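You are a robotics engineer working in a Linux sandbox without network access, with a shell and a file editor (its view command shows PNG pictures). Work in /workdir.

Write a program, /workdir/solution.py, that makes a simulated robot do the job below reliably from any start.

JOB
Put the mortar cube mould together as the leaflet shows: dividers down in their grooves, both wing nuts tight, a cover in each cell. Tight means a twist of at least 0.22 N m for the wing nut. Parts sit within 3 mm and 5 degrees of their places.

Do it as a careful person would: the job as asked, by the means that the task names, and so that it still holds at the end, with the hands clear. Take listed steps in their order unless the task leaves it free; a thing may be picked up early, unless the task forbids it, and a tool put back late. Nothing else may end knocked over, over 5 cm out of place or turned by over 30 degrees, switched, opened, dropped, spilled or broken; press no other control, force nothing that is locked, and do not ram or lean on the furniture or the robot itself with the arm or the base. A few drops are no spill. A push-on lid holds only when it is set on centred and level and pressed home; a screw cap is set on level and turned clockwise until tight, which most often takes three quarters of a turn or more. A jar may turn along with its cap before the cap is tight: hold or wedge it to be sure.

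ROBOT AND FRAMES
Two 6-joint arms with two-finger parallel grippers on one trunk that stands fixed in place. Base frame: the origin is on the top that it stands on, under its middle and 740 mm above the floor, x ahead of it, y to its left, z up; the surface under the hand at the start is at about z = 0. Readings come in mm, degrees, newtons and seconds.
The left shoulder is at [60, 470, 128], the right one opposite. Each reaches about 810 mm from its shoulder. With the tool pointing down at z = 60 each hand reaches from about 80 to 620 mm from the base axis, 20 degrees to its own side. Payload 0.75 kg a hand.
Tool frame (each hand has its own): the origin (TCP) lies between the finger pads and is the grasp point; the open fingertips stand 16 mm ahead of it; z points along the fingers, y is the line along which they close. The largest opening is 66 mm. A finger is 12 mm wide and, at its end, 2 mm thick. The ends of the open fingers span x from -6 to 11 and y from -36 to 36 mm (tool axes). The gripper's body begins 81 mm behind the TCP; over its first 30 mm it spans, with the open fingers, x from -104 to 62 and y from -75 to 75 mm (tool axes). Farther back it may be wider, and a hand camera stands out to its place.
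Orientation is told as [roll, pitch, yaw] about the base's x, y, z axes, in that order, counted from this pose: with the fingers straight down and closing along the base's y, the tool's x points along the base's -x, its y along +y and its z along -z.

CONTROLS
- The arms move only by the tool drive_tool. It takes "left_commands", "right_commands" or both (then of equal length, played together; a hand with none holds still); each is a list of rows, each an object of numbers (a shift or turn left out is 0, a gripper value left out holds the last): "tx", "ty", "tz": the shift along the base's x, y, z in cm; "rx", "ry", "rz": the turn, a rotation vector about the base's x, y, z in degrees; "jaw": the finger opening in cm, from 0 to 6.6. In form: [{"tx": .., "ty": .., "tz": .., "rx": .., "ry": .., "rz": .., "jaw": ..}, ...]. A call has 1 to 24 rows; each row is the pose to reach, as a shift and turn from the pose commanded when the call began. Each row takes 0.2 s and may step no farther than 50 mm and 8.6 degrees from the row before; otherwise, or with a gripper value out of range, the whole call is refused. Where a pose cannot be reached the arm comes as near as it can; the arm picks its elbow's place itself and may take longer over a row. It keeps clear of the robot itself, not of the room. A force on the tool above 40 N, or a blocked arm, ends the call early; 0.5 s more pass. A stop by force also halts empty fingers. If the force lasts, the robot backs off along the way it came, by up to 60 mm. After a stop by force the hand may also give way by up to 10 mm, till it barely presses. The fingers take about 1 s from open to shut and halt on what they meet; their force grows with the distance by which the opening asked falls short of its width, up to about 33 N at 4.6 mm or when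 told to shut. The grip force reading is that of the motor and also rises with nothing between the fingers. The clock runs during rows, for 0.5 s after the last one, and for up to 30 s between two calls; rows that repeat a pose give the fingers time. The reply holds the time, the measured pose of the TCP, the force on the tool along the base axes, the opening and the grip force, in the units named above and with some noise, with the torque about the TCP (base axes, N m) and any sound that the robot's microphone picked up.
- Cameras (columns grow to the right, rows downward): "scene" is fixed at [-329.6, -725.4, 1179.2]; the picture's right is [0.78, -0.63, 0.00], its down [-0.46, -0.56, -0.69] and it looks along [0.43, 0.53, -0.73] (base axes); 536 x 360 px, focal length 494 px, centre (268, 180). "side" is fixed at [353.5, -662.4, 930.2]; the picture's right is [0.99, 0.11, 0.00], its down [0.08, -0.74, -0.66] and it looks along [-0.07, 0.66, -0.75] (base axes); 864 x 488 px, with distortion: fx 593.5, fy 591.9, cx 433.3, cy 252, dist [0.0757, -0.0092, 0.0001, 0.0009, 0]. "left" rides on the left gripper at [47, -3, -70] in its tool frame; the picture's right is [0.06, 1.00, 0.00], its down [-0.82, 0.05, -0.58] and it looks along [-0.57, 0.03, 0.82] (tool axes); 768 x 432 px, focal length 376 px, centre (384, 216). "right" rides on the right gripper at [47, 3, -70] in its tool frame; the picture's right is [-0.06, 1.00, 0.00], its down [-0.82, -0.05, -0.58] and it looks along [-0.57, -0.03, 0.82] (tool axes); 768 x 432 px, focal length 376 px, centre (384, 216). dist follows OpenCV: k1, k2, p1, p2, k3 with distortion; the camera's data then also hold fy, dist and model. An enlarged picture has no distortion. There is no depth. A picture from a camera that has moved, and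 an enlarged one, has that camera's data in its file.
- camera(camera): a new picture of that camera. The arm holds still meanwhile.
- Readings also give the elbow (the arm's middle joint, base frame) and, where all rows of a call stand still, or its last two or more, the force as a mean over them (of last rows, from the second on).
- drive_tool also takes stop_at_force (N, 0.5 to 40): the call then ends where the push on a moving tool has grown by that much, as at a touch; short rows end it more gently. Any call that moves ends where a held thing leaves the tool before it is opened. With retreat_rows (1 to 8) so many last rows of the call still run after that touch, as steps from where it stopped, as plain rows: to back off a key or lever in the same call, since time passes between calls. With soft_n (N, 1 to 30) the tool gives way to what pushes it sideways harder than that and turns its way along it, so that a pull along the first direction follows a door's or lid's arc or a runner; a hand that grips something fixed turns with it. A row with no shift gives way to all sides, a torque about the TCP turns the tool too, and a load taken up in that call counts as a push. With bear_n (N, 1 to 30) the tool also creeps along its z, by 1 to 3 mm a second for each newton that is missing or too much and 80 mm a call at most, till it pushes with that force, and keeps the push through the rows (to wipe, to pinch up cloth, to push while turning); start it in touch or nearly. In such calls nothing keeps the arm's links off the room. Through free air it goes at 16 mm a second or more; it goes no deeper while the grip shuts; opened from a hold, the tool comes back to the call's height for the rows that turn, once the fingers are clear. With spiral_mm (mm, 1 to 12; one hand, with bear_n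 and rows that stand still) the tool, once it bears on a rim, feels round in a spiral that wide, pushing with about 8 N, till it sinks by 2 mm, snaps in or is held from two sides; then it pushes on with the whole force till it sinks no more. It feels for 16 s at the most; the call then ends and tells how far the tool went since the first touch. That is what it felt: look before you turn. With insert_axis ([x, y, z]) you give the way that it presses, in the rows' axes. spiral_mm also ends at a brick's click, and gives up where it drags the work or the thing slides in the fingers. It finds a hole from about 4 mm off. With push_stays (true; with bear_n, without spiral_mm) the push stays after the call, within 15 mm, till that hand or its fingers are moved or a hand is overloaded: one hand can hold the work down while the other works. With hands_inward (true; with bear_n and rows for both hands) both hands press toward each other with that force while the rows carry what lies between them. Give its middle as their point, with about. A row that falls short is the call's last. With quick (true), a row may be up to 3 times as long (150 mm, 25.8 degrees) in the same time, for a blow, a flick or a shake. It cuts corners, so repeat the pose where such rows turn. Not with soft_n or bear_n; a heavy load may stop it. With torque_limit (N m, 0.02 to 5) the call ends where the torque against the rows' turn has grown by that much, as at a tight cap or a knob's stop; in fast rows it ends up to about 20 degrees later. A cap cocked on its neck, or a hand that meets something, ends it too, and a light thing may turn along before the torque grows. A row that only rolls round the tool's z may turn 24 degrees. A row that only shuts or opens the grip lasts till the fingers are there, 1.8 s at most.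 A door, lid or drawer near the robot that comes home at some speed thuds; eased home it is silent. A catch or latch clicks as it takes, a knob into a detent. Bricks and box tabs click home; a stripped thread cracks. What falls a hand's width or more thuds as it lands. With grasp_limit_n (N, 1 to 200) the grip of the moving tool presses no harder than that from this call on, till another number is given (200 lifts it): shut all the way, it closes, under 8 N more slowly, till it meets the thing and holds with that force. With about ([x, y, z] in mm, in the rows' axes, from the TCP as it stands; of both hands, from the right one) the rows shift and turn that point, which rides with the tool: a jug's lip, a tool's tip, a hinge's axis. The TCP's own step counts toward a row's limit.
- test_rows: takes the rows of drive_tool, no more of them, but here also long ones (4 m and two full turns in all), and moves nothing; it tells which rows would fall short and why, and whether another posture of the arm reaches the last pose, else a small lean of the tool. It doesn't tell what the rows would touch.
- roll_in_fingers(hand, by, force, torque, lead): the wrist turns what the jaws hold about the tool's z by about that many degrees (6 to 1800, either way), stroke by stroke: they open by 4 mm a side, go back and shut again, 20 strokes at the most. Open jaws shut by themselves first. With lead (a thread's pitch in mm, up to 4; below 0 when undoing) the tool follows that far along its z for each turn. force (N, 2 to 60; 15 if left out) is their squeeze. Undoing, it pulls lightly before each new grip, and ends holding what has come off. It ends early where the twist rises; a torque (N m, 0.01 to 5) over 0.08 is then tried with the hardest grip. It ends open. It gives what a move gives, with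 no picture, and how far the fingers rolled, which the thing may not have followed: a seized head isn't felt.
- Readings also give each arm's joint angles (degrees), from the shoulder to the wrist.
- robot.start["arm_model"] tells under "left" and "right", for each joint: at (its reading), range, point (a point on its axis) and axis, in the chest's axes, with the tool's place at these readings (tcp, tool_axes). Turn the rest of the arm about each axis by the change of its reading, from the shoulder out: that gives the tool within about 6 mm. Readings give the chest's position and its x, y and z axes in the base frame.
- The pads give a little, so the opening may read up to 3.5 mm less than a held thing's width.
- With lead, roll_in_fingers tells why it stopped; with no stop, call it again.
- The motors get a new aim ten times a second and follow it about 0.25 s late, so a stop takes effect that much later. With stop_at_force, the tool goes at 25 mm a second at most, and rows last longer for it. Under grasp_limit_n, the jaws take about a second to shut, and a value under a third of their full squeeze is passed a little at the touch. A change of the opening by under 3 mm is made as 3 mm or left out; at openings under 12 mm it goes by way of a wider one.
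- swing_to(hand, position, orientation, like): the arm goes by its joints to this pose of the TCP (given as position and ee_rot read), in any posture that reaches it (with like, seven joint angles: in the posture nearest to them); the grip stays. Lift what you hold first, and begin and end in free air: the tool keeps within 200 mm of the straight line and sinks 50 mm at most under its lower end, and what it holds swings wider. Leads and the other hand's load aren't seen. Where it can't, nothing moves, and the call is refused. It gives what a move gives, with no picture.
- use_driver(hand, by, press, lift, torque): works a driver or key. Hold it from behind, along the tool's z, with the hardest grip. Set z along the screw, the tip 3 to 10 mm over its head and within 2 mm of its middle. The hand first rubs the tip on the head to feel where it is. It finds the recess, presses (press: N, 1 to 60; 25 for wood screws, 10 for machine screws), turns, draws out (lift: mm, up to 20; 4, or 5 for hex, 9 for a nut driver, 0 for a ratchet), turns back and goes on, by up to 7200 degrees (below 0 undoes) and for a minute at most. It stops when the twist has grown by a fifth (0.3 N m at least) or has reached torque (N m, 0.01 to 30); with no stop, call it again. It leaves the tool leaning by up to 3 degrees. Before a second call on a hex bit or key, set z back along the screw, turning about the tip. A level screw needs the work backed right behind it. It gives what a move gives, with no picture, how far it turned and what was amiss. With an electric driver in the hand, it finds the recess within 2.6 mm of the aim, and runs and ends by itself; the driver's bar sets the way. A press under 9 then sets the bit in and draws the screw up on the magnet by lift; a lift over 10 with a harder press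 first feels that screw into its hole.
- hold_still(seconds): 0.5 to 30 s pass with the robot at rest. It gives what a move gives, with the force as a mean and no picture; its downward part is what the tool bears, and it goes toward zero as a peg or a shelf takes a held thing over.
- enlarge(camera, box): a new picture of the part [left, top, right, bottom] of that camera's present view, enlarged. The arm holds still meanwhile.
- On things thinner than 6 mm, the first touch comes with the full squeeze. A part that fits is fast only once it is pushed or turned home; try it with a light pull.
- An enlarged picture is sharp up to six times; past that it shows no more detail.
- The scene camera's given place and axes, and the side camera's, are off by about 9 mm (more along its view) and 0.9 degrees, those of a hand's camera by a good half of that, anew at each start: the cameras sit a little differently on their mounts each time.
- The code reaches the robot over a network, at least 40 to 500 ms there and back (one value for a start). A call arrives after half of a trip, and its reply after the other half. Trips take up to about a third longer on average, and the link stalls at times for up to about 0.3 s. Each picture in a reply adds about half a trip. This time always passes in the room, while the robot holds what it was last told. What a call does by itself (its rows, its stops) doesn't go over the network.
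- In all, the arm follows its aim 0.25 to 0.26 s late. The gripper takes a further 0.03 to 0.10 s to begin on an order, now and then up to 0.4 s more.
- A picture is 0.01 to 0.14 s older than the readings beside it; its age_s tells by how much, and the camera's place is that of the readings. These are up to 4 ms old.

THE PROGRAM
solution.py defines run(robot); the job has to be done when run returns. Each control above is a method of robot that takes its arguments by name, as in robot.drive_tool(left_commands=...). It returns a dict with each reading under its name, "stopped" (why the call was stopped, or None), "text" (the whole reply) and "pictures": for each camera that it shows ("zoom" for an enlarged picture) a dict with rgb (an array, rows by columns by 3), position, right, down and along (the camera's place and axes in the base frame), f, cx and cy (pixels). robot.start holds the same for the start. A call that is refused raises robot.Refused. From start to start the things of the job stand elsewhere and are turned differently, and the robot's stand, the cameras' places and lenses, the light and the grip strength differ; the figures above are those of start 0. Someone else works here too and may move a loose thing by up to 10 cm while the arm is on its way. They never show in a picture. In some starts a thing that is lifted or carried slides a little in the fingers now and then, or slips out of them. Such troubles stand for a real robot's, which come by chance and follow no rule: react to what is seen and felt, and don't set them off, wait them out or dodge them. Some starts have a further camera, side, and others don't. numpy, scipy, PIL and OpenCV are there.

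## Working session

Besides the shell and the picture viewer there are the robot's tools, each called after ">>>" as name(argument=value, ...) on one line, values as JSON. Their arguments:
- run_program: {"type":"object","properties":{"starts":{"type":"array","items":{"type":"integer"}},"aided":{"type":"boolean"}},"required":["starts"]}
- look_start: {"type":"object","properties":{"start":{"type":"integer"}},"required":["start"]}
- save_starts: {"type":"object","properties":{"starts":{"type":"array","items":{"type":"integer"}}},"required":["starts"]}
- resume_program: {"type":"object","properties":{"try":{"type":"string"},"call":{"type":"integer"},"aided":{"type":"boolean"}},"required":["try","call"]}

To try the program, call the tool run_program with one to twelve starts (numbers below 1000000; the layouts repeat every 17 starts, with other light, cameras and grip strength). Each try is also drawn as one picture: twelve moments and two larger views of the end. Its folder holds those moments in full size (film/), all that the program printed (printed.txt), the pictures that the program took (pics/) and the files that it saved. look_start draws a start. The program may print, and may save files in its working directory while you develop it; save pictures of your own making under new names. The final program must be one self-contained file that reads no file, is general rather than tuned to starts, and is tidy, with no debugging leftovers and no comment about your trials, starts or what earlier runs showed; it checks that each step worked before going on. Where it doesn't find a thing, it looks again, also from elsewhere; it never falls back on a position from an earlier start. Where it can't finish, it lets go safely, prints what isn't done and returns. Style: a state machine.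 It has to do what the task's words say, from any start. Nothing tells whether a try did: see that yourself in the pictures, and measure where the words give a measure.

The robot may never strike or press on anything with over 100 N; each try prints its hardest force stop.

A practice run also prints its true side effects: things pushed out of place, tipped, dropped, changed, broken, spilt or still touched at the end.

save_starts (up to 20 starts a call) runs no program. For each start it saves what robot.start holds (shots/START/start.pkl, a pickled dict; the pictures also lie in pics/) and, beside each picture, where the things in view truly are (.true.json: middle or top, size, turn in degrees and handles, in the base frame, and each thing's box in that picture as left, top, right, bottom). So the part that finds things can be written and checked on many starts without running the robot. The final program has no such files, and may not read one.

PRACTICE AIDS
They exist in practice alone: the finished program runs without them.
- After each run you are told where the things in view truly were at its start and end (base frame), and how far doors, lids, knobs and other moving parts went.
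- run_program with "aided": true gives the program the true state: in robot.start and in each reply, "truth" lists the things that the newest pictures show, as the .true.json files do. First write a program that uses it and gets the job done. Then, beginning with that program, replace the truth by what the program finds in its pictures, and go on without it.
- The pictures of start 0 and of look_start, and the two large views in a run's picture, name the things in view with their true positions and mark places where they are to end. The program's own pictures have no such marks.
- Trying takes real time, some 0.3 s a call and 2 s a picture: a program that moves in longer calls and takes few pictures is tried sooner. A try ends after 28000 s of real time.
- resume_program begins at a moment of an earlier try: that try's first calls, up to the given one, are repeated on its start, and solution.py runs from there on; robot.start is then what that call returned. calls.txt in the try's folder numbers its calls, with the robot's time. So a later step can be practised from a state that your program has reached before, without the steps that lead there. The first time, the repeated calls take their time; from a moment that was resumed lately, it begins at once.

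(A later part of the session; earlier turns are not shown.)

```bash
cd /workdir && cat src/i_job.py
```

```text
# ---------------------------------------------------------------- the job


class State(Enum):
    SURVEY = auto()
    CALIBRATE = auto()
    CHOOSE = auto()
    SEEK = auto()
    REACH = auto()
    GRASP = auto()
    CARRY = auto()
    SET_DOWN = auto()
    INSERT = auto()
    RELEASE = auto()
    CHECK = auto()
    TIGHTEN = auto()
    RECOVER = auto()
    INSPECT = auto()
    DONE = auto()


class Job:
    """The state machine. Each state is the method of its name, which gives the next state."""

    PATIENCE = 18
    RUN_DOWN = 1750.0
    HOLD_DOUBT, SEAT_DOUBT = np.array([(1, 0.7, 1, 1.2, 2, 1.2), (1, 1, 1.5, 1.2, 1.2, 1.5)])

    def __init__(self, robot):
        self.robot, self.bench = robot, Bench(robot)
        self.steps = leaflet_steps(self.bench.plate, self.bench.all(WALL))
        self.move, self.wrenches, self.tightened = None, {}, 0
        self.setbacks, self.snags, self.failed, self.sought = 0, 0, [], []
        self.surveyed = self.inspected = False

    def run(self):
        state = State.SURVEY
        while state is not State.DONE:
            try:
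                state = getattr(self, state.name.lower())()
            except self.troubles as trouble:
                print("%s: %s" % (state.name.lower(), trouble))
                self.setbacks += 1
                state = State.RECOVER if self.setbacks < self.PATIENCE + 5 else State.DONE
        self.finish()

    @property
    def troubles(self):
        """What the job can go on after: its own troubles, a refused call, and a fit or a plan that breaks down."""
        return Trouble, self.robot.Refused, ValueError, LookupError, ArithmeticError, cv2.error

    @property
    def open_seats(self):
        """The empty seats of the first step that has any."""
        return next((empty for step in self.steps if (empty := self.empty(step))), [])

    def empty(self, seats):
        return [seat for seat in seats if not any(part.seat is seat for part in self.bench.kit)]

    @property
    def tight(self):
        return self.tightened == 3

    def progress(self):
        self.setbacks, self.failed, self.sought = 0, [], []

    def survey(self):
        """Find the kit with the scene camera."""
        bench = self.bench
        for arm in bench.arms:
            arm.find_camera()
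        bench.park()
        view = bench.overview()
        for _ in range(2):
            bench.find_leaflet(view)
            bench.discover(view, far=True)
            bench.align_scene([view], free=True)
        self.surveyed = True
        return State.CHOOSE

    def calibrate(self):
        """Learn where a hand truly is from looks at the kit in many postures."""
        bench = self.bench
        arm = next(arm for arm in bench.arms if not arm.calibration.ready)
        plate = np.array([330.0, 80, 0]) if bench.plate.lost else bench.plate.T[:3, 3]
        side = np.array([360, 100 + 290 * arm.side, 0])
        for share, roll, distance in ((0, 0, 330), (0.5, -50, 330), (1, 0, 330), (0, 70, 280), (1, 140, 280),
                                      (0, -70, 260), (1, -130, 260)):
            if bench.gaze([arm], plate + share * (side - plate), roll, distance):
                count, view = len(arm.calibration.sightings), bench.look(arm)
                if len(arm.calibration.sightings) > count:
                    bench.discover(view)
        if not arm.calibration.ready:
            raise Trouble("the %s hand's pictures do not fit the kit" % arm.name)
        bench.park()
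        bench.align_scene([bench.scene_view(plate, zoom) for zoom in (2.5, 5)], free=False)
        return State.CHOOSE

    def choose(self):
        """Decide what is to be done next."""
        bench, seats = self.bench, self.open_seats
        if self.setbacks >= self.PATIENCE:
            return State.DONE
        if not self.surveyed:
            return State.SURVEY
        if not all(arm.calibration.ready for arm in bench.arms):
            return State.CALIBRATE
        if any(part not in self.sought for part in bench.missing()):
            return State.SEEK
        if not seats:
            return State.DONE if self.inspected else State.INSPECT
        if seats[0].shape is COVER and not self.tight:
            return State.TIGHTEN
        parts = [p for p in bench.all(seats[0].shape) if not (p.seat or p.lost or bench.plate.lost)]
        if any(seat.takes(part) for seat in seats for part in parts):
            self.progress()
            return State.CHOOSE
        self.sought = self.sought if parts else []
        in_the_way = [part for part in parts if np.all(np.abs(carry(inv(bench.plate.T), part.middle)[:2]) < PLATE.points.max(0)[:2])]
        self.plan([Planner(bench, part) for part in in_the_way or parts], seats)
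        return State.REACH

    def plan(self, planners, seats):
        """Take the cheapest Move that is in reach; one that has failed counts as dearer.

        Where there is none, the parts are to be looked for anew.
        """
        def cost(move):
            return move.cost + 2 * sum(move.arm is old.arm and move.part is old.part
                                       and angle(move.grip.T[:3, 1], old.grip.T[:3, 1]) < 20 for old in self.failed) ** 2

        shape = (seats or [self.move.part])[0].shape
        upright = [UPRIGHT] + LEANING.get(shape, [])
        for rests, dearest in (([], 8), (upright, 25), (upright + FALLEN.get(shape, []), np.inf)):
            moves = sorted((move for planner in planners for move in planner.moves(seats, rests)), key=cost)
            for move in moves[:30]:
                if cost(move) < dearest and move.in_reach(self.bench):
                    self.move = move
                    return
        for planner in planners:
            self.bench.mark(planner.part, True)
        raise Trouble("no way is found to take a %s to its place" % shape.name)

    def seek(self):
        """Look for lost parts: where they were, with the scene camera, and then all over the table."""
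        bench = self.bench

        def look_at(point, roll, distance=330, part=None):
            arms = sorted(bench.arms, key=lambda arm: norm(point - arm.shoulder))
            if bench.missing() and (arm := bench.gaze(arms, point, roll, distance)):
                return bench.look(arm, part, part and part.doubt(1, 1))

        haunts = [(part, place) for part in bench.missing() for place in part.haunts]
        for (part, place), (roll, distance) in itertools.product(haunts, ((0, 290), (70, 240), (-70, 240))):
            if part.lost and (view := look_at(place * [1, 1, 0], roll, distance, part.on and part)):
                if part.lost and part.handled:
                    bench.rummage(view, part, place)
                bench.discover(view)
        if bench.missing():
            bench.park()
            bench.discover(bench.overview(), far=True)
        for roll, y, x in itertools.product((0, 70, -70), (-220, 0, 220, 440), (200, 440)):
            if view := look_at(np.array([x, y, 0.0]), roll):
                bench.discover(view)
        self.sought = bench.missing()
        self.setbacks += 3 * bool(self.sought)
        return State.CHOOSE

    def reach(self):
        """Bring the open hand before the part and look at it from there."""
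        bench, move = self.bench, self.move
        before = move.part.T
        self.failed.append(move)
        bench.travel(move.arm, move.taking(APPROACH), move.grip.opening)
        self.failed.pop()
        view = bench.look(move.arm, move.part, move.part.doubt(1.5, 1.5), scene=move.part.pose.sigma.all())
        if move.part.support < 0.72:
            lost, least = move.part.lost, move.part.support + 0.05
            bench.mark(move.part, True)
            if move.part.handled:
                bench.rummage(view, move.part, move.part.middle, max(least, 0.66))
            bench.discover(view, least=max(least, 0.52))
            bench.mark(move.part, lost and move.part.lost)
        if move.part.lost:
            raise Trouble("the %s is not where it was" % move.part.shape.name)
        off = step_between(before, move.part.T)
        if norm(off[:3]) > 5 or norm(off[3:]) > 6:
            raise Trouble("the %s has moved" % move.part.shape.name)
        return State.GRASP

    def grasp(self):
        """Shut the fingers on the part and lift it."""
        move = self.move
        arm, part = move.arm, move.part
        self.failed.append(move)
        arm.slide(move.taking(12), 100)
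        arm.settle(move.taking(12), 1.2, 2)
        around = shifted(move.taking(), Z * 2.5 * bool(move.rise))
        arm.slide(around, 50)
        arm.settle(around, 1.5, 2)
        if norm(arm.miss(around)[0]) > 4:
            raise Trouble("the fingers do not get round the %s" % part.shape.name)
        if move.rise:
            arm.slide(shifted(move.taking(), -Z * 2.5), 15, relax=False, free=False)
            if norm(arm.force) > 22:
                arm.relax()
        arm.grip(0)
        arm.wait()
        if not arm.grips(move.grip.width):
            raise Trouble("the fingers have missed the %s" % part.shape.name)
        self.failed.pop()
        lift = 60 if part.on is self.bench.plate.pose else LIFT
        arm.held, part.handled, self.snags = part, True, 0
        if self.wrenches.pop(part, None):
            self.tightened = 0
        part.put(shifted(arm.T, -Z * move.rise) @ inv(move.grip.T), self.HOLD_DOUBT, arm.hand, inv(move.grip.T @ frame(PAD)))
        arm.slide(shifted(arm.T, Z * lift), 60)
        return State.CARRY

    def watch(self, planned=True):
        """See how the part sits in the hand; it has to sit much as the Move was planned for."""
        move = self.move
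        move.part.pose.T = nudge(frame(PAD), SLIPS * step_between(frame(PAD), move.part.pose.T))
        self.bench.look(move.arm, move.part, self.HOLD_DOUBT * (1 + SLIPS * (not planned)), scene=True)
        if move.part.lost or not move.arm.grips(move.grip.width):
            raise Trouble("the %s is not seen in the hand" % move.part.shape.name)
        off = step_between(move.grip.T, move.hold)
        if planned and max(norm(off[:3]), norm(off[3:])) > 8:
            raise Trouble("the %s has slid in the fingers" % move.part.shape.name)

    def carry(self):
        """Plan anew from the hold that the hand has got, and bring the part over its place.

        A hold that gives trouble again and again is given up: the part then goes to the table.
        """
        bench = self.bench
        self.watch(planned=False)
        down = self.setbacks >= self.PATIENCE or self.snags >= 3
        self.plan([Planner(bench, self.move.part, self.move)], [] if down else self.open_seats)
        move = self.move
        bench.travel(move.arm, move.setting(move.seat.depth + 12))
        self.watch()
        return State.INSERT if move.seat.on else State.SET_DOWN

    def set_down(self):
        """Stand the part on the table, to take it anew from there."""
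        move = self.move
        end = max(move.early - 4, 0)
        move.arm.slide(move.setting(end + 5), 50, relax=False)
        move.arm.slide(move.setting(end - 1.5), 15, relax=False, free=False)
        return State.RELEASE

    def insert(self):
        """Lower the part into its seat, and feel round where it stays up. A long part is least sure along its length."""
        move = self.move
        steps = 0.9 * move.place[:2, :2].T * [[max(move.part.shape.radius / 45, 1)], [1]]
        for attempt, aside in enumerate([(0, 0), (0, 0), (1, 0), (-1, 0), (0, 0), (0, 1), (0, -1), (2, 0), (-2, 0)] @ steps):
            self.line_up(aside)
            if (move.part.shape is not DIVIDER or self.probe(aside, 3.5 + attempt / 2)) and self.lower(aside):
                return State.RELEASE
            move.arm.slide(shifted(move.arm.T, Z * 4), 20)
            self.watch()
        self.failed.append(move)
        raise Trouble("the %s does not go down" % move.part.shape.name)

    def line_up(self, aside):
        """Bring the part just over its seat. The joints are most exact in small steps that go on the same way."""
        move = self.move
        for within in (0.9, 1.0, 1.2, 1.5):
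            for height in (11, 7.5, 4.5, 2):
                move.arm.slide(move.setting(move.seat.depth + height, aside), 30, relax=False)
                if height == 7.5:
                    self.watch()
            twist = np.radians(wrap(yaw_of(move.part.T) - yaw_of(move.place))) * move.part.shape.radius
            if np.hypot(norm(move.off[:2] - aside), twist) < within:
                return

    def probe(self, aside, depth):
        """Dip a part with blunt edges by a few mm, so that it hardly presses if it catches. True when it has entered."""
        move = self.move
        move.arm.slide(move.setting(move.seat.depth - depth, aside), 15, relax=False, free=False)
        self.watch(planned=False)
        return move.foot.max() < move.seat.depth - 1.1

    def lower(self, aside):
        """Go down by stages for as long as the part follows. True when it is home, or will slide there."""
        move = self.move
        end = move.early or -4
        for height in [*np.arange(min(move.seat.depth, move.foot.max()) - 7, end + 4, -16), end, end - 2]:
            move.arm.slide(move.setting(height, aside), 20, relax=False, free=False)
            self.watch(planned=False)
            top, upright = move.foot.max(), angle(move.part.T[:3, 2], Z) < 5
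            if top > max(height, 0) + 5.5 or not upright or height <= end and top < max(end, 0) + 3:
                break
        return top < move.seat.guided and upright and norm(move.off[:2]) < 1.6 + 0.4 * move.seat.depth

    def release(self):
        """Let go and back off."""
        move = self.move
        arm, part = move.arm, move.part
        arm.relax()
        if move.seat.on and move.foot.max() > 4:
            self.jog()
        arm.grip(move.grip.opening)
        arm.held = None
        if move.seat.on:
            part.put(move.place, self.SEAT_DOUBT, move.seat.on)
        else:
            part.lay(move.place, 3, 4)
        self.bench.back_off(arm)
        if move.seat.on:
            return State.CHECK
        self.bench.look(arm, part, part.pose.sigma)
        self.setbacks += 1
        return State.CHOOSE

    def check(self):
        """See whether the part sits right, and from other sides if it doesn't seem to."""
        bench, move = self.bench, self.move
        for roll in (None, 70, -70):
            if roll is None or bench.gaze([move.arm], move.part.middle, roll, 220):
                move.part.put(move.place, self.SEAT_DOUBT, move.seat.on)
                bench.look(move.arm, move.part, self.SEAT_DOUBT, scene=True)
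                if move.seat.takes(move.part):
                    print("a %s is in place" % move.part.shape.name)
                    self.progress()
                    return State.CHOOSE
        self.failed.append(move)
        raise Trouble("the %s does not sit right" % move.part.shape.name)

    def jog(self):
        """Rock a part that is not yet down between loose fingers, so that it slips off any edge that it rests on."""
        arm, middle = self.move.arm, self.move.arm.T
        arm.grip(self.move.grip.width + 4)
        for side in (1, -1, 1, 0):
            arm.slide(middle @ frame(Y * 4 * side), 20, free=False)

    def tighten(self):
        """One stroke at a nut. The collar rocks, so the first nut is run down before either is made tight."""
        for nut in self.bench.all(NUT):
            self.wrenches[nut] = self.wrenches.get(nut) or Wrench(self.bench, nut)
        first, second = self.wrenches.values()
        tightened, turned = self.tightened, first.turned + second.turned
        if first.turned < self.RUN_DOWN - 20 and not self.tightened:
            if first.stroke(min(self.RUN_DOWN - first.turned, 180)):
                first.turned = self.RUN_DOWN
        elif (wrench := (second, first, second)[self.tightened]).stroke():
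            print("a wing nut is tight after %.1f turns" % (wrench.turned / 360))
            self.tightened += 1
        elif wrench.turned > 2 * self.RUN_DOWN:
            raise Trouble("a wing nut does not get tight")
        if self.tightened > tightened or first.turned + second.turned > turned + 90:
            self.progress()
        else:
            self.setbacks += 1
        return State.CHOOSE

    def recover(self):
        """Get the hands free after a trouble, and go on with the part if it is still held."""
        bench, move = self.bench, self.move
        for arm in bench.arms:
            arm.wait()
            if arm.held and arm.grips(move.grip.width):
                self.snags += 1
                bench.mark(arm.held, False)
                over = move.seat.depth + 12 - move.foot.min() if norm(move.off[:2]) < 30 and move.seat.on else 0
                arm.slide(shifted(arm.T, Z * max(over, 8)), 40)
                return State.CARRY
            if arm.held:
                arm.held.vanish()
                bench.mark(arm.held, True)
                arm.held = None
            if arm.jaw == 0:
                arm.grip(move.grip.opening)
            if min(bench.terrain().hand_room(arm.T, arm.gap)) < 12:
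                bench.back_off(arm)
        return State.CHOOSE

    def inspect(self):
        """Look at the covers once more, now that all is together."""
        bench = self.bench
        arm = bench.gaze(bench.arms, bench.plate.T[:3, 3] + Z * WALL_TOP, 0, 240)
        for cover in bench.all(COVER) if arm else ():
            seat = cover.seat
            bench.look(arm, cover, self.SEAT_DOUBT, scene=True)
            if not seat.takes(cover):
                raise Trouble("a cover does not sit right")
        self.inspected = True
        return State.CHOOSE

    def finish(self):
        """Let go of what is held, take the hands away and tell what is left."""
        try:
            for arm in self.bench.arms:
                if arm.held:
                    arm.slide(shifted(arm.T, -Z * arm.held.T[2, 3]), 25, free=False, expect_stop=True, stop_at_force=12)
                    arm.grip(self.move.grip.opening)
                    arm.held = None
                    arm.slide(shifted(arm.T, Z * 60), 60)
            self.bench.park()
        except self.troubles as trouble:
            print("finish: %s" % trouble)
        left = [seat.shape.name for step in self.steps for seat in self.empty(step)]
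        left += [] if self.tight else ["tightening the wing nuts"]
        print("Not done: " + ", ".join(left) if left else "The mould is together.")


def run(robot):
    Job(robot).run()
```

```bash
cd /workdir && cat src/e_bench.py
```

```text
# ---------------------------------------------------------------- what stands on the bench

# The shifts and turns, in the tool's axes, that flat pads leave to a part.
SLIPS = np.array([1, 0, 1, 0, 1, 0])
APPROACH, LIFT = 45.0, 25.0


class Part(Body):
    """A thing at its pose on the table, on another thing or in a hand.

    A lost part keeps the pose where it was last thought to be.
    """

    def __init__(self, shape):
        self.shape, self.pose = shape, Pose(UPRIGHT, (0, 0))
        self.put(frame(X * 5000), (0, 0))
        self.lost, self.handled, self.seat, self.support, self.falls = True, False, None, 0.0, []

    def put(self, T, sigma, on=None, rest=UPRIGHT):
        """T is told in the base frame; on carries it from now on, and sigma is told for T before the step rest."""
        self.on = on
        self.pose.expect((inv(on.T) if on else np.eye(4)) @ T @ inv(rest), sigma)
        self.chain = (on, self.pose, rest) if on else (self.pose, rest)

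    def lay(self, T, shift, twist):
        """Put it on the table under T, with so many mm and degrees of doubt. A nut on its side may have rolled."""
        T, rest = settled(self.shape, T)
        sigma, self.seat = flatly(shift, twist), None
        if self.shape is NUT and abs(rest[2, 2]) < 0.1:
            sigma[4], rest = 7, shifted(rest, -Z * rest[2, 3])
        self.put(T, sigma, rest=rest)

    def leave(self, T):
        """Put it at T, where it has fallen: on the table if that agrees, and else free in all ways."""
        self.lay(T, 2, 2)
        if np.abs(carry(self.T, self.shape.points) - carry(T, self.shape.points))[:, 2].max() > 3:
            self.put(T, (2, 3), rest=frame(-self.shape.middle))

    def vanish(self):
        """It has fallen from the hand; all that is known is where."""
        self.falls = [self.middle]
        self.put(shifted(self.T, X * 5000), (0, 0))

    def likelier(self, T):
        """T, or the pose upside down that looks the same, whichever is more like the pose that it had."""
        if self.shape in REVERSIBLE and 2 * T[2, 2] + T[:3, 0] @ self.T[:3, 0] < 0:
            return T @ frame(2 * self.shape.middle, spin(Y, 180))
        return T

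    @property
    def haunts(self):
        """Where to look for it first: where it last seemed to be, and where it has fallen from the hand."""
        return [self.middle][:int(self.middle[0] < 1000)] + [place for place in self.falls if norm(place - self.middle) > 40]

    def doubt(self, shift, twist):
        """Its present doubt, but so many mm and degrees at least in the ways that it can move."""
        return np.maximum(self.pose.doubt, np.repeat([shift, twist], 3)) * (self.pose.sigma > 0)


class Terrain:
    """The height of everything on the bench, as maps that are grown by some margins."""

    CELL, CORNER, SIZE = 1.5, np.array([-120.0, -640.0]), (640, 950)
    MARGINS = np.array([1.5, 4.5, 12.0, 24.0])

    def __init__(self, bodies):
        height, maps, grown = np.full(self.SIZE[::-1], -99, np.float32), [], 0
        for points in sorted((carry(b.T, s.points) for b in bodies for s in b.shape.solids), key=lambda p: p[:, 2].max()):
            outline = cv2.convexHull(((points[:, :2] - self.CORNER) / self.CELL * 16).astype(np.int32))
            cv2.fillConvexPoly(height, outline, float(points[:, 2].max()), shift=4)
        for margin in self.MARGINS:
            across = 2 * round((margin - grown) / self.CELL) + 1
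            height, grown = cv2.dilate(height, cv2.getStructuringElement(cv2.MORPH_ELLIPSE, (across, across))), margin
            maps.append(height + 0.8 * margin)
        self.maps = np.stack(maps, -1).reshape(-1, len(maps))

    def _over(self, poses, points):
        """Batch by batch: the heights of the points at these poses, and those of the maps under them."""
        points = np.c_[points, np.ones(len(points))].T.astype(np.float32)
        for some in np.array_split(poses.reshape(-1, 4, 4).astype(np.float32), poses.size // 8000 + 1):
            x, y, z = np.moveaxis(some[:, :3] @ points, 1, 0)
            column, row = ((((v - corner) / self.CELL + 0.5).astype(np.int32)).clip(0, size - 1)
                           for v, corner, size in zip((x, y), self.CORNER, self.SIZE))
            yield z, self.maps[row * self.SIZE[0] + column]

    def room(self, poses, points):
        """For each pose: the widest margin that the points keep from everything, and their least height."""
        rooms = [(np.r_[0, self.MARGINS][(z[..., None] > maps).all(1).sum(1)], z.min(1)) for z, maps in self._over(poses, points)]
        return np.concatenate(rooms, 1).reshape(2, *poses.shape[:-2])

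    def rise(self, hands, opening):
        """By how much each hand has to be raised for its fingers to be just clear of what is under them."""
        return np.concatenate([(maps[..., 0].clip(1.2) + 0.1 - z).max(1).clip(0)
                               for z, maps in self._over(hands, finger_skin(opening))])

    def hand_room(self, hands, opening):
        """The margins of the fingers and of the palm, with the table counted in."""
        margin, lowest = self.room(hands, finger_skin(opening))
        return margin * (lowest > 0.5), np.minimum(*self.room(hands, PALM.skin))


class Bench:
    """The robot's knowledge of the things around it, and the looks that keep it true."""

    AREA = (30, -380), (680, 620)
    CLIMBS = (0, 0), (6, 0), (9, 0), (12, 0), (16, 0), (20, 0), (20, 12), (30, 0), (35, 20)

    def __init__(self, robot):
        self.robot, self.arms = robot, [Arm(robot, "left"), Arm(robot, "right")]
        self.kit = [Part(shape) for shape, count in KIT.items() for _ in range(count)]
        (self.plate,), (rack,) = self.all(PLATE), self.all(RACK)
        for divider, x in zip(self.all(DIVIDER), RACK_SLOTS):
            divider.put(rack.T @ flat(x, 0, 0, RACK_FLOOR), (0.5, 1, 0.2, 0.2, 1, 0.5), rack.pose)
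        self.leaflet, self.extent = None, np.array([(60.0, -200), (540, 575)])
        self.scene = robot.camera(camera="scene")["pictures"]["scene"]
        self.overhead = Pose(camera_frame(self.scene), (11, 0.7))

    def all(self, shape):
        return [p for p in self.kit if p.shape is shape]

    def group(self, part):
        """A part and what it carries."""
        return [part] + [p for p in self.kit if p.on is part.pose]

    def missing(self):
        """The lost parts, without those that are lost with what carries them."""
        lost = [p for p in self.kit if p.lost]
        return [p for p in lost if not any(p.on is other.pose for other in lost)]

    def mark(self, part, lost):
        for member in self.group(part):
            member.lost = lost
        if not lost:
            self.take_in(part)

    def take_in(self, body):
        """Count the table as free up to where this body stands."""
        points = np.vstack([self.extent, carry(body.T, body.shape.points)[:, :2]])
        self.extent = np.array([points.min(0), points.max(0)])

    def fixtures(self):
        shift = np.mean([arm.calibration.shift for arm in self.arms], 0)
        return [Body(STAND, frame(shift))] + [self.leaflet] * bool(self.leaflet)

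    def borders(self):
        """What may stand beyond the kit: the room's walls, and other work to the right."""
        right, (back, left) = self.extent[0, 1] - 18, self.extent[1] + 18
        foot = self.leaflet.T[0, 3] if self.leaflet else back
        blocks = [((-200, left, 0), (1000, 1000, 900)), ((back, -1000, 0), (1000, 1000, 900)),
                  ((150, -1000, 0), (back, right, 60)), ((150, -1000, 0), (back, right - 100, 100)),
                  ((foot, -1000, 0), (1000, right - 60, 300))]
        return [Body(block_shape(low, high), UPRIGHT) for low, high in blocks]

    def terrain(self, but=None):
        away = [but] + [arm.held for arm in self.arms]
        return Terrain([p for p in self.kit if p not in away] + self.fixtures() + self.borders())

    def furnish(self, view, through=None):
        """Tell a view what stands in it; through is the arm whose camera it is."""
        view.bodies, view.screens = list(self.kit), self.fixtures()
        for arm in self.arms:
            hand = gripper(arm.hand, arm.gap)
            view.screens += hand[:2] if arm is through else hand + arm.limbs()
        return view

    def hand_view(self, arm):
        return self.furnish(View(self.robot.camera(camera=arm.name)["pictures"][arm.name], arm.hand, arm.mount), arm)

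    def enlarged(self, low, high):
        return self.robot.enlarge(camera="scene", box=[*map(float, low), *map(float, high)])["pictures"]["zoom"]

    def scene_view(self, point, zoom):
        """An enlarged picture of the scene camera round a point."""
        whole = View(self.scene, self.overhead)
        half = whole.size / zoom / 2
        middle = whole.project(point)[0].clip(half, whole.size - half)
        return self.furnish(View(self.enlarged(middle - half, middle + half), self.overhead))

    def overview(self):
        """All that the scene camera sees, put together from nine enlarged pictures at one exposure."""
        whole = self.robot.camera(camera="scene")["pictures"]["scene"]["rgb"]
        height, width = whole.shape[:2]
        rgb, third = cv2.resize(whole, None, fx=3, fy=3).astype(np.float32), np.array([width, height]) / 3
        for i, j in itertools.product((2, 1, 0), repeat=2):
            tile, patch = self.enlarged(third * (i, j), third * (i + 1, j + 1)), rgb[j * height:, i * width:][:height, :width]
            patch[:] = tile["rgb"] * np.median((patch + 1) / (tile["rgb"] + 1.0), (0, 1))
        return self.furnish(View(tile | {"rgb": rgb}, self.overhead))

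    def find_leaflet(self, view):
        """Find the leaflet on its stand, which is in the way of hands and cameras."""
        self.leaflet = None
        self.furnish(view).bodies = []
        for _, T in Search(view, *self.AREA, LEAFLET).guesses(Pattern([(LEAFLET, UPRIGHT)], 360), 1):
            pose = Pose(T, flatly(8, 1))
            view.bodies = [Body(LEAFLET, pose)]
            Fit([view], [pose])
            self.leaflet = Body(LEAFLET, pose.T)
            self.take_in(self.leaflet)
        self.furnish(view)

    def gaps(self, body):
        """The things near a body whose places are known, each with its distance from it."""
        return [(p, body.distance(p) if away > 5 else -5) for p in [p for p in self.kit if not p.lost] + self.fixtures()[:1]
                if (away := norm(body.middle - p.middle)) < body.shape.radius + p.shape.radius]

    def discover(self, view, far=False, least=0.52):
        """Find lost parts on the table that a view supports at least so well.

        From far off, a place where one was missed is passed over.
        """
        if not self.missing():
            return
        view.bodies = [p for p in self.kit if not p.lost]
        search = Search(view, *self.AREA, PLATE)
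        for shape in KIT:
            wanted = [p for p in self.missing() if p.shape is shape]
            missed, finds = [p.middle for p in wanted if far], []
            rests = unlike(shape, rests_of(shape)) if any(p.handled for p in wanted) else LAID_OUT[shape]
            for rest in rests if wanted else ():
                members = [(p.shape, rest @ inv(wanted[0].T) @ p.T) for p in self.group(wanted[0])]
                pattern = Pattern(members, shape.period if rest is UPRIGHT and len(members) == 1 else 360)
                finds += [(weight, T @ rest) for weight, T in search.finds(pattern, len(wanted) + 3, least)]
            for _, T in sorted(finds, key=lambda find: -find[0]):
                found = Body(shape, T)
                if wanted and all(gap > -2 for _, gap in self.gaps(found)) and all(norm(found.middle - m) > 8 for m in missed):
                    part = min(wanted, key=lambda p: norm(p.middle - found.middle))
                    wanted.remove(part)
                    part.lay(part.likelier(T), 2.5, 2)
                    self.mark(part, False)
                    for member in self.group(part):
                        search.cover(member)

    def rummage(self, view, part, place, least=0.66):
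        """Find a lost part near a place, however it lies and whatever it lies on."""
        shape, view.bodies = part.shape, [p for p in self.kit if not p.lost]
        known, table = view.bodies, Search(view, *self.AREA, shape).table
        view.bodies = [p for p in known if p.shape is shape]
        search = Search(view, place[:2] - 100, place[:2] + 100, shape, table)
        guesses = [(score, T @ raised) for tumble in tumbles_of(shape) for height in (4, 45)
                   for raised in [shifted(tumble, Z * height)]
                   for score, T in search.guesses(Pattern([(shape, raised)], 360), 2, 0.1)]
        views = [copy.copy(view), self.scene_view(place, 3.5)]
        for view in views:
            view.screens = view.screens + known

        def trial(T, jolt=0):
            """The worth of a fit from near T, whether it can be believed, and its pose.

            The part has to rest on something, and only a clear sight of it outweighs a thing that it may have pushed away.
            """
            pose = Pose(nudge(T @ frame(shape.middle), jolt * Fit.random.normal(0, [4] * 3 + [700 / shape.radius] * 3)), (4, 9))
            ray = Pose(frame(R=views[0].T[:3, :3]), (0, 0, 12, 0, 0, 0))
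            body = Body(shape, ray, inv(ray.T), pose, frame(-shape.middle))
            for view in views:
                view.bodies = [body]
            fit = Fit(views, [pose, ray])
            (support, length), gaps = fit.support(), self.gaps(body)
            borne = min([carry(body.T, shape.points)[:, 2].min()] + [gap for _, gap in gaps]) < 4
            possible = borne and all(gap > -2 or support > 0.85 and p.shape is not shape for p, gap in gaps)
            return (support - 0.5 + 0.1 * possible) * length, possible and support > least and fit.weakest([body]) > 0.5, body.T

        trials = [trial(T) for _, T in sorted(guesses, key=lambda guess: -guess[0])[:24]]
        for rank in [0, 1, 2, 3] * 8 if len(trials) > 3 else ():
            trials.append(trial(sorted(trials, key=lambda each: -each[0])[rank][2], jolt=1))
        if finds := [each for each in trials if each[1]]:
            part.leave(part.likelier(max(finds, key=lambda find: find[0])[2]))
            self.mark(part, False)

    def align_scene(self, views, free):
        """Fit the scene camera to the parts, or with free both to each other."""
        parts = [p for p in self.kit if not p.lost]
        loose = [p for p in parts if free and not p.on]
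        for part in loose:
            part.lay(part.T, 12, 2)
        for view in views:
            view.bodies = parts
        self.overhead.expect(self.overhead.T, (11, 0.7) if free else (5, 0.3))
        Fit(views, [self.overhead] + [p.pose for p in loose])
        for part in loose:
            part.lay(part.T, *((0.15, 0.1) if part is self.plate else (2.5, 1.5)))

    def look(self, arm, part=None, doubt=None, scene=False):
        """Fit the hand and the things in sight to new pictures; what they don't bear out counts as lost.

        A part that is asked for may be off by its given doubt or some times more, a loose wall may face
        the other way, and a held part may have slid or swung between the pads. Gives the hand's view.
        """
        views = [self.hand_view(arm)]
        if scene:
            views.append(self.scene_view(part.middle, 4 if part.shape.radius > 80 else 6))
        shown = [p for p in self.kit if p is part or any(len(Edges(view, p, 12)) > 3 for view in views)]
        known = [p for p in shown if not p.lost]
        before = {p.pose: (p.pose.T, p.doubt(0.15, 0.1)) for p in shown}
        before[arm.hand] = arm.T, 1.5 * arm.calibration.doubt(arm.q) + np.repeat([0.5, 0.1], 3) * (1 + arm.load / 2)
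        guesses = [(1, 0, 0, UPRIGHT), (0.7, 1.5, 0.02, UPRIGHT), (0.7, 4, 0.05, UPRIGHT)]
        if not arm.calibration.ready:
            guesses[1:1] = [(0.8, 0, 0, UPRIGHT)] * 5
        elif arm.held:
            guesses += [(0.6, 2, 0.055, frame(-slide * SLIPS[:3] * arm.T[2, :3])) for slide in (11, 22)]
            guesses += [(0.55, 2, 0.055, frame(R=spin(Y, swing))) for swing in (20, -20, 35, -35, 50, -50)]
        elif part and part.shape is WALL and not part.on and part.T[2, 2] > 0.9:
            guesses.insert(1, (1, 1, 0.01, frame(R=spin(Z, 180))))
        trials, shares = [], [0]
        for wanted, more, handicap, change in guesses:
            if min(shares) > wanted:
                break
            for pose, (T, sigma) in before.items():
                pose.expect(T, sigma + more * np.repeat([0.7, 0.15], 3) * (pose is arm.hand))
            if part:
                part.pose.expect(part.pose.T @ change, np.multiply(doubt, 1 + more * (SLIPS if arm.held else 1)))
            fit = Fit(views, list(before))
            supports = {p: (*fit.support(self.group(p)), fit.weakest(self.group(p))) for p in shown}
            shares = [fit.support(known)[0]] + ([np.mean(supports[part][::2])] if part else [])
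            trials.append((np.mean(shares) - handicap, shares, supports, {pose: (pose.T, pose.spread) for pose in before}))
            _, shares, supports, after = max(trials, key=lambda trial: trial[0])
            if not known:
                break
        for pose, (T, spread) in after.items():
            pose.T, pose.spread = T, spread
        sure, missing = shares[0] > (0.55 if arm.calibration.ready else 0.68), self.missing()
        for p, (support, length, weakest) in supports.items():
            seen, much = support > 0.5 and weakest > 0.33, length > 60 + 1.2 * p.shape.radius
            if not (seen and sure):
                p.pose.expect(*before[p.pose])
            if p is part:
                p.support = min(support, weakest + 0.15)
                self.mark(p, not seen)
            elif much and p in missing and support > 0.65 and weakest > 0.5:
                self.mark(p, False)
            elif much and not p.on and support < 0.3 and (sure or arm.calibration.ready):
                self.mark(p, True)
        hand = arm.hand.T if sure else arm.T
        if shares[0] > 0.68 and not arm.held and arm.hand.doubt[3:].max() < 0.2:
            arm.calibration.learn(arm.q, arm.hand)
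        arm.seen_at(hand)
        return views[0]

    def route(self, arm, goal, jaw=None):
        """Take the hand, and what it holds, to these joint angles over everything in the way."""
        terrain, routes = self.terrain(), []
        points = [finger_skin(max(arm.gap, jaw or 0)), PALM.skin]
        if arm.held:
            points.append(carry(chained(arm.held.chain[1:]), arm.held.shape.skin))

        def room(q):
            margin, lowest = terrain.room(arm.pose_at(q), np.vstack(points))
            return np.minimum(margin, lowest / 2 - 6)

        def climb(q, lift, fold):
            """Up from q, if it can be straight up; a stretched arm moves its shoulder and its elbow one at a time."""
            above, flex = arm.joints(shifted(arm.pose_at(q), Z * 7.5 * lift)), max(55 - q[2], 0)
            if not fold and above[2] > 62 and arm.room(above) > 0 and np.abs(above - q).max() < 50:
                return [above]
            up, bends = lift + flex / 2, (0, flex, flex + fold) if flex else (fold,)
            return np.clip([q + [0, -up, bend, 0, up - bend, 0] for bend in bends], np.minimum(q, arm.low), arm.high)

        ends = room(np.array([arm.q, goal]))
        for lift, fold in self.CLIMBS:
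            marks = [arm.q, *climb(arm.q, lift, fold), *climb(goal, lift, fold)[::-1], goal]
            marks = np.vstack([np.linspace(a, b, 8) for a, b in zip(marks, marks[1:])])
            marks[1:, 1] = np.maximum(marks[1:, 1], arm.farthest_back(marks[1:]))
            way = np.r_[0, np.cumsum(arm.duration(marks) + 1e-6)]

            def at(shares):
                return np.array([np.interp(shares * way[-1], way, column) for column in marks.T]).T

            passed = at(np.linspace(0, 1, int(3 * way[-1]) + 3)[1:-1])
            gone = [np.max(np.abs(passed - q) * [1, 1, 1, 0.5, 0.5, 0.3], 1) for q in (arm.q, goal)]
            wanted = np.min([min(end, 0.4 * end) + degrees - 1 for end, degrees in zip(ends, gone)], 0).clip(max=24)
            margins = room(passed)
            spare = np.min(margins - wanted - 7 * (margins < 1))
            routes.append((spare, at(arm.eased(way[-1] * (2 if spare < -10 else 1)))))
            if spare >= 0:
                break
        spare, path = max(routes, key=lambda route: route[0])
        if spare < -20:
            raise Trouble("no clear way for the %s hand" % arm.name)
        for leg in np.split(path, [-7]) if len(path) > 24 else [path]:
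            arm.follow(leg, jaw)
        if np.abs(arm.q - goal).max() > 2.5:
            arm.slide(arm.pose_at(goal), 50)
        if np.abs(arm.q - goal).max() > 4:
            raise Trouble("the %s hand fell short" % arm.name)

    def back_off(self, arm):
        """Draw the hand back along its fingers till they are clear."""
        hands = arm.T @ frame(-np.outer(APPROACH + np.array([0, 20, 40]), Z))
        clear = (self.terrain().hand_room(hands, arm.gap)[0] > 4) & (arm.room(arm.joints(hands)) > 0)
        arm.slide(hands[np.argmax(clear)], 60)

    def park(self, but=None):
        """Take the arms out of each other's way and out of the scene camera's view."""
        for arm in self.arms:
            if arm is not but and np.abs(arm.q - arm.parked).max() > 4:
                self.route(arm, arm.parked)

    def reaches(self, arm, hands):
        self.park(but=arm)
        return arm.reaches(hands)

    def travel(self, arm, T, jaw=None):
        self.park(but=arm)
        self.route(arm, arm.joints(T), jaw)

    def gaze(self, arms, point, roll=0, distance=330):
        """Bring the camera of one of these arms to face a point, and give that arm; None where none can."""
        terrain = self.terrain()
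        for tilt, arm in itertools.product((0, -20, 20, -35, 35), arms):
            x, y, _ = point - arm.shoulder
            R = spin(Z, np.degrees(np.arctan2(y, x))) @ spin(Y, -tilt) @ spin(Z, roll) @ DOWN
            T = frame(point - R @ carry(arm.mount.T, Z * distance), R)
            if arm.room(arm.joints(T)) > 3 and min(terrain.hand_room(T, FULL_OPENING)) >= 24 and self.reaches(arm, [T]):
                self.travel(arm, T, FULL_OPENING)
                return arm
```

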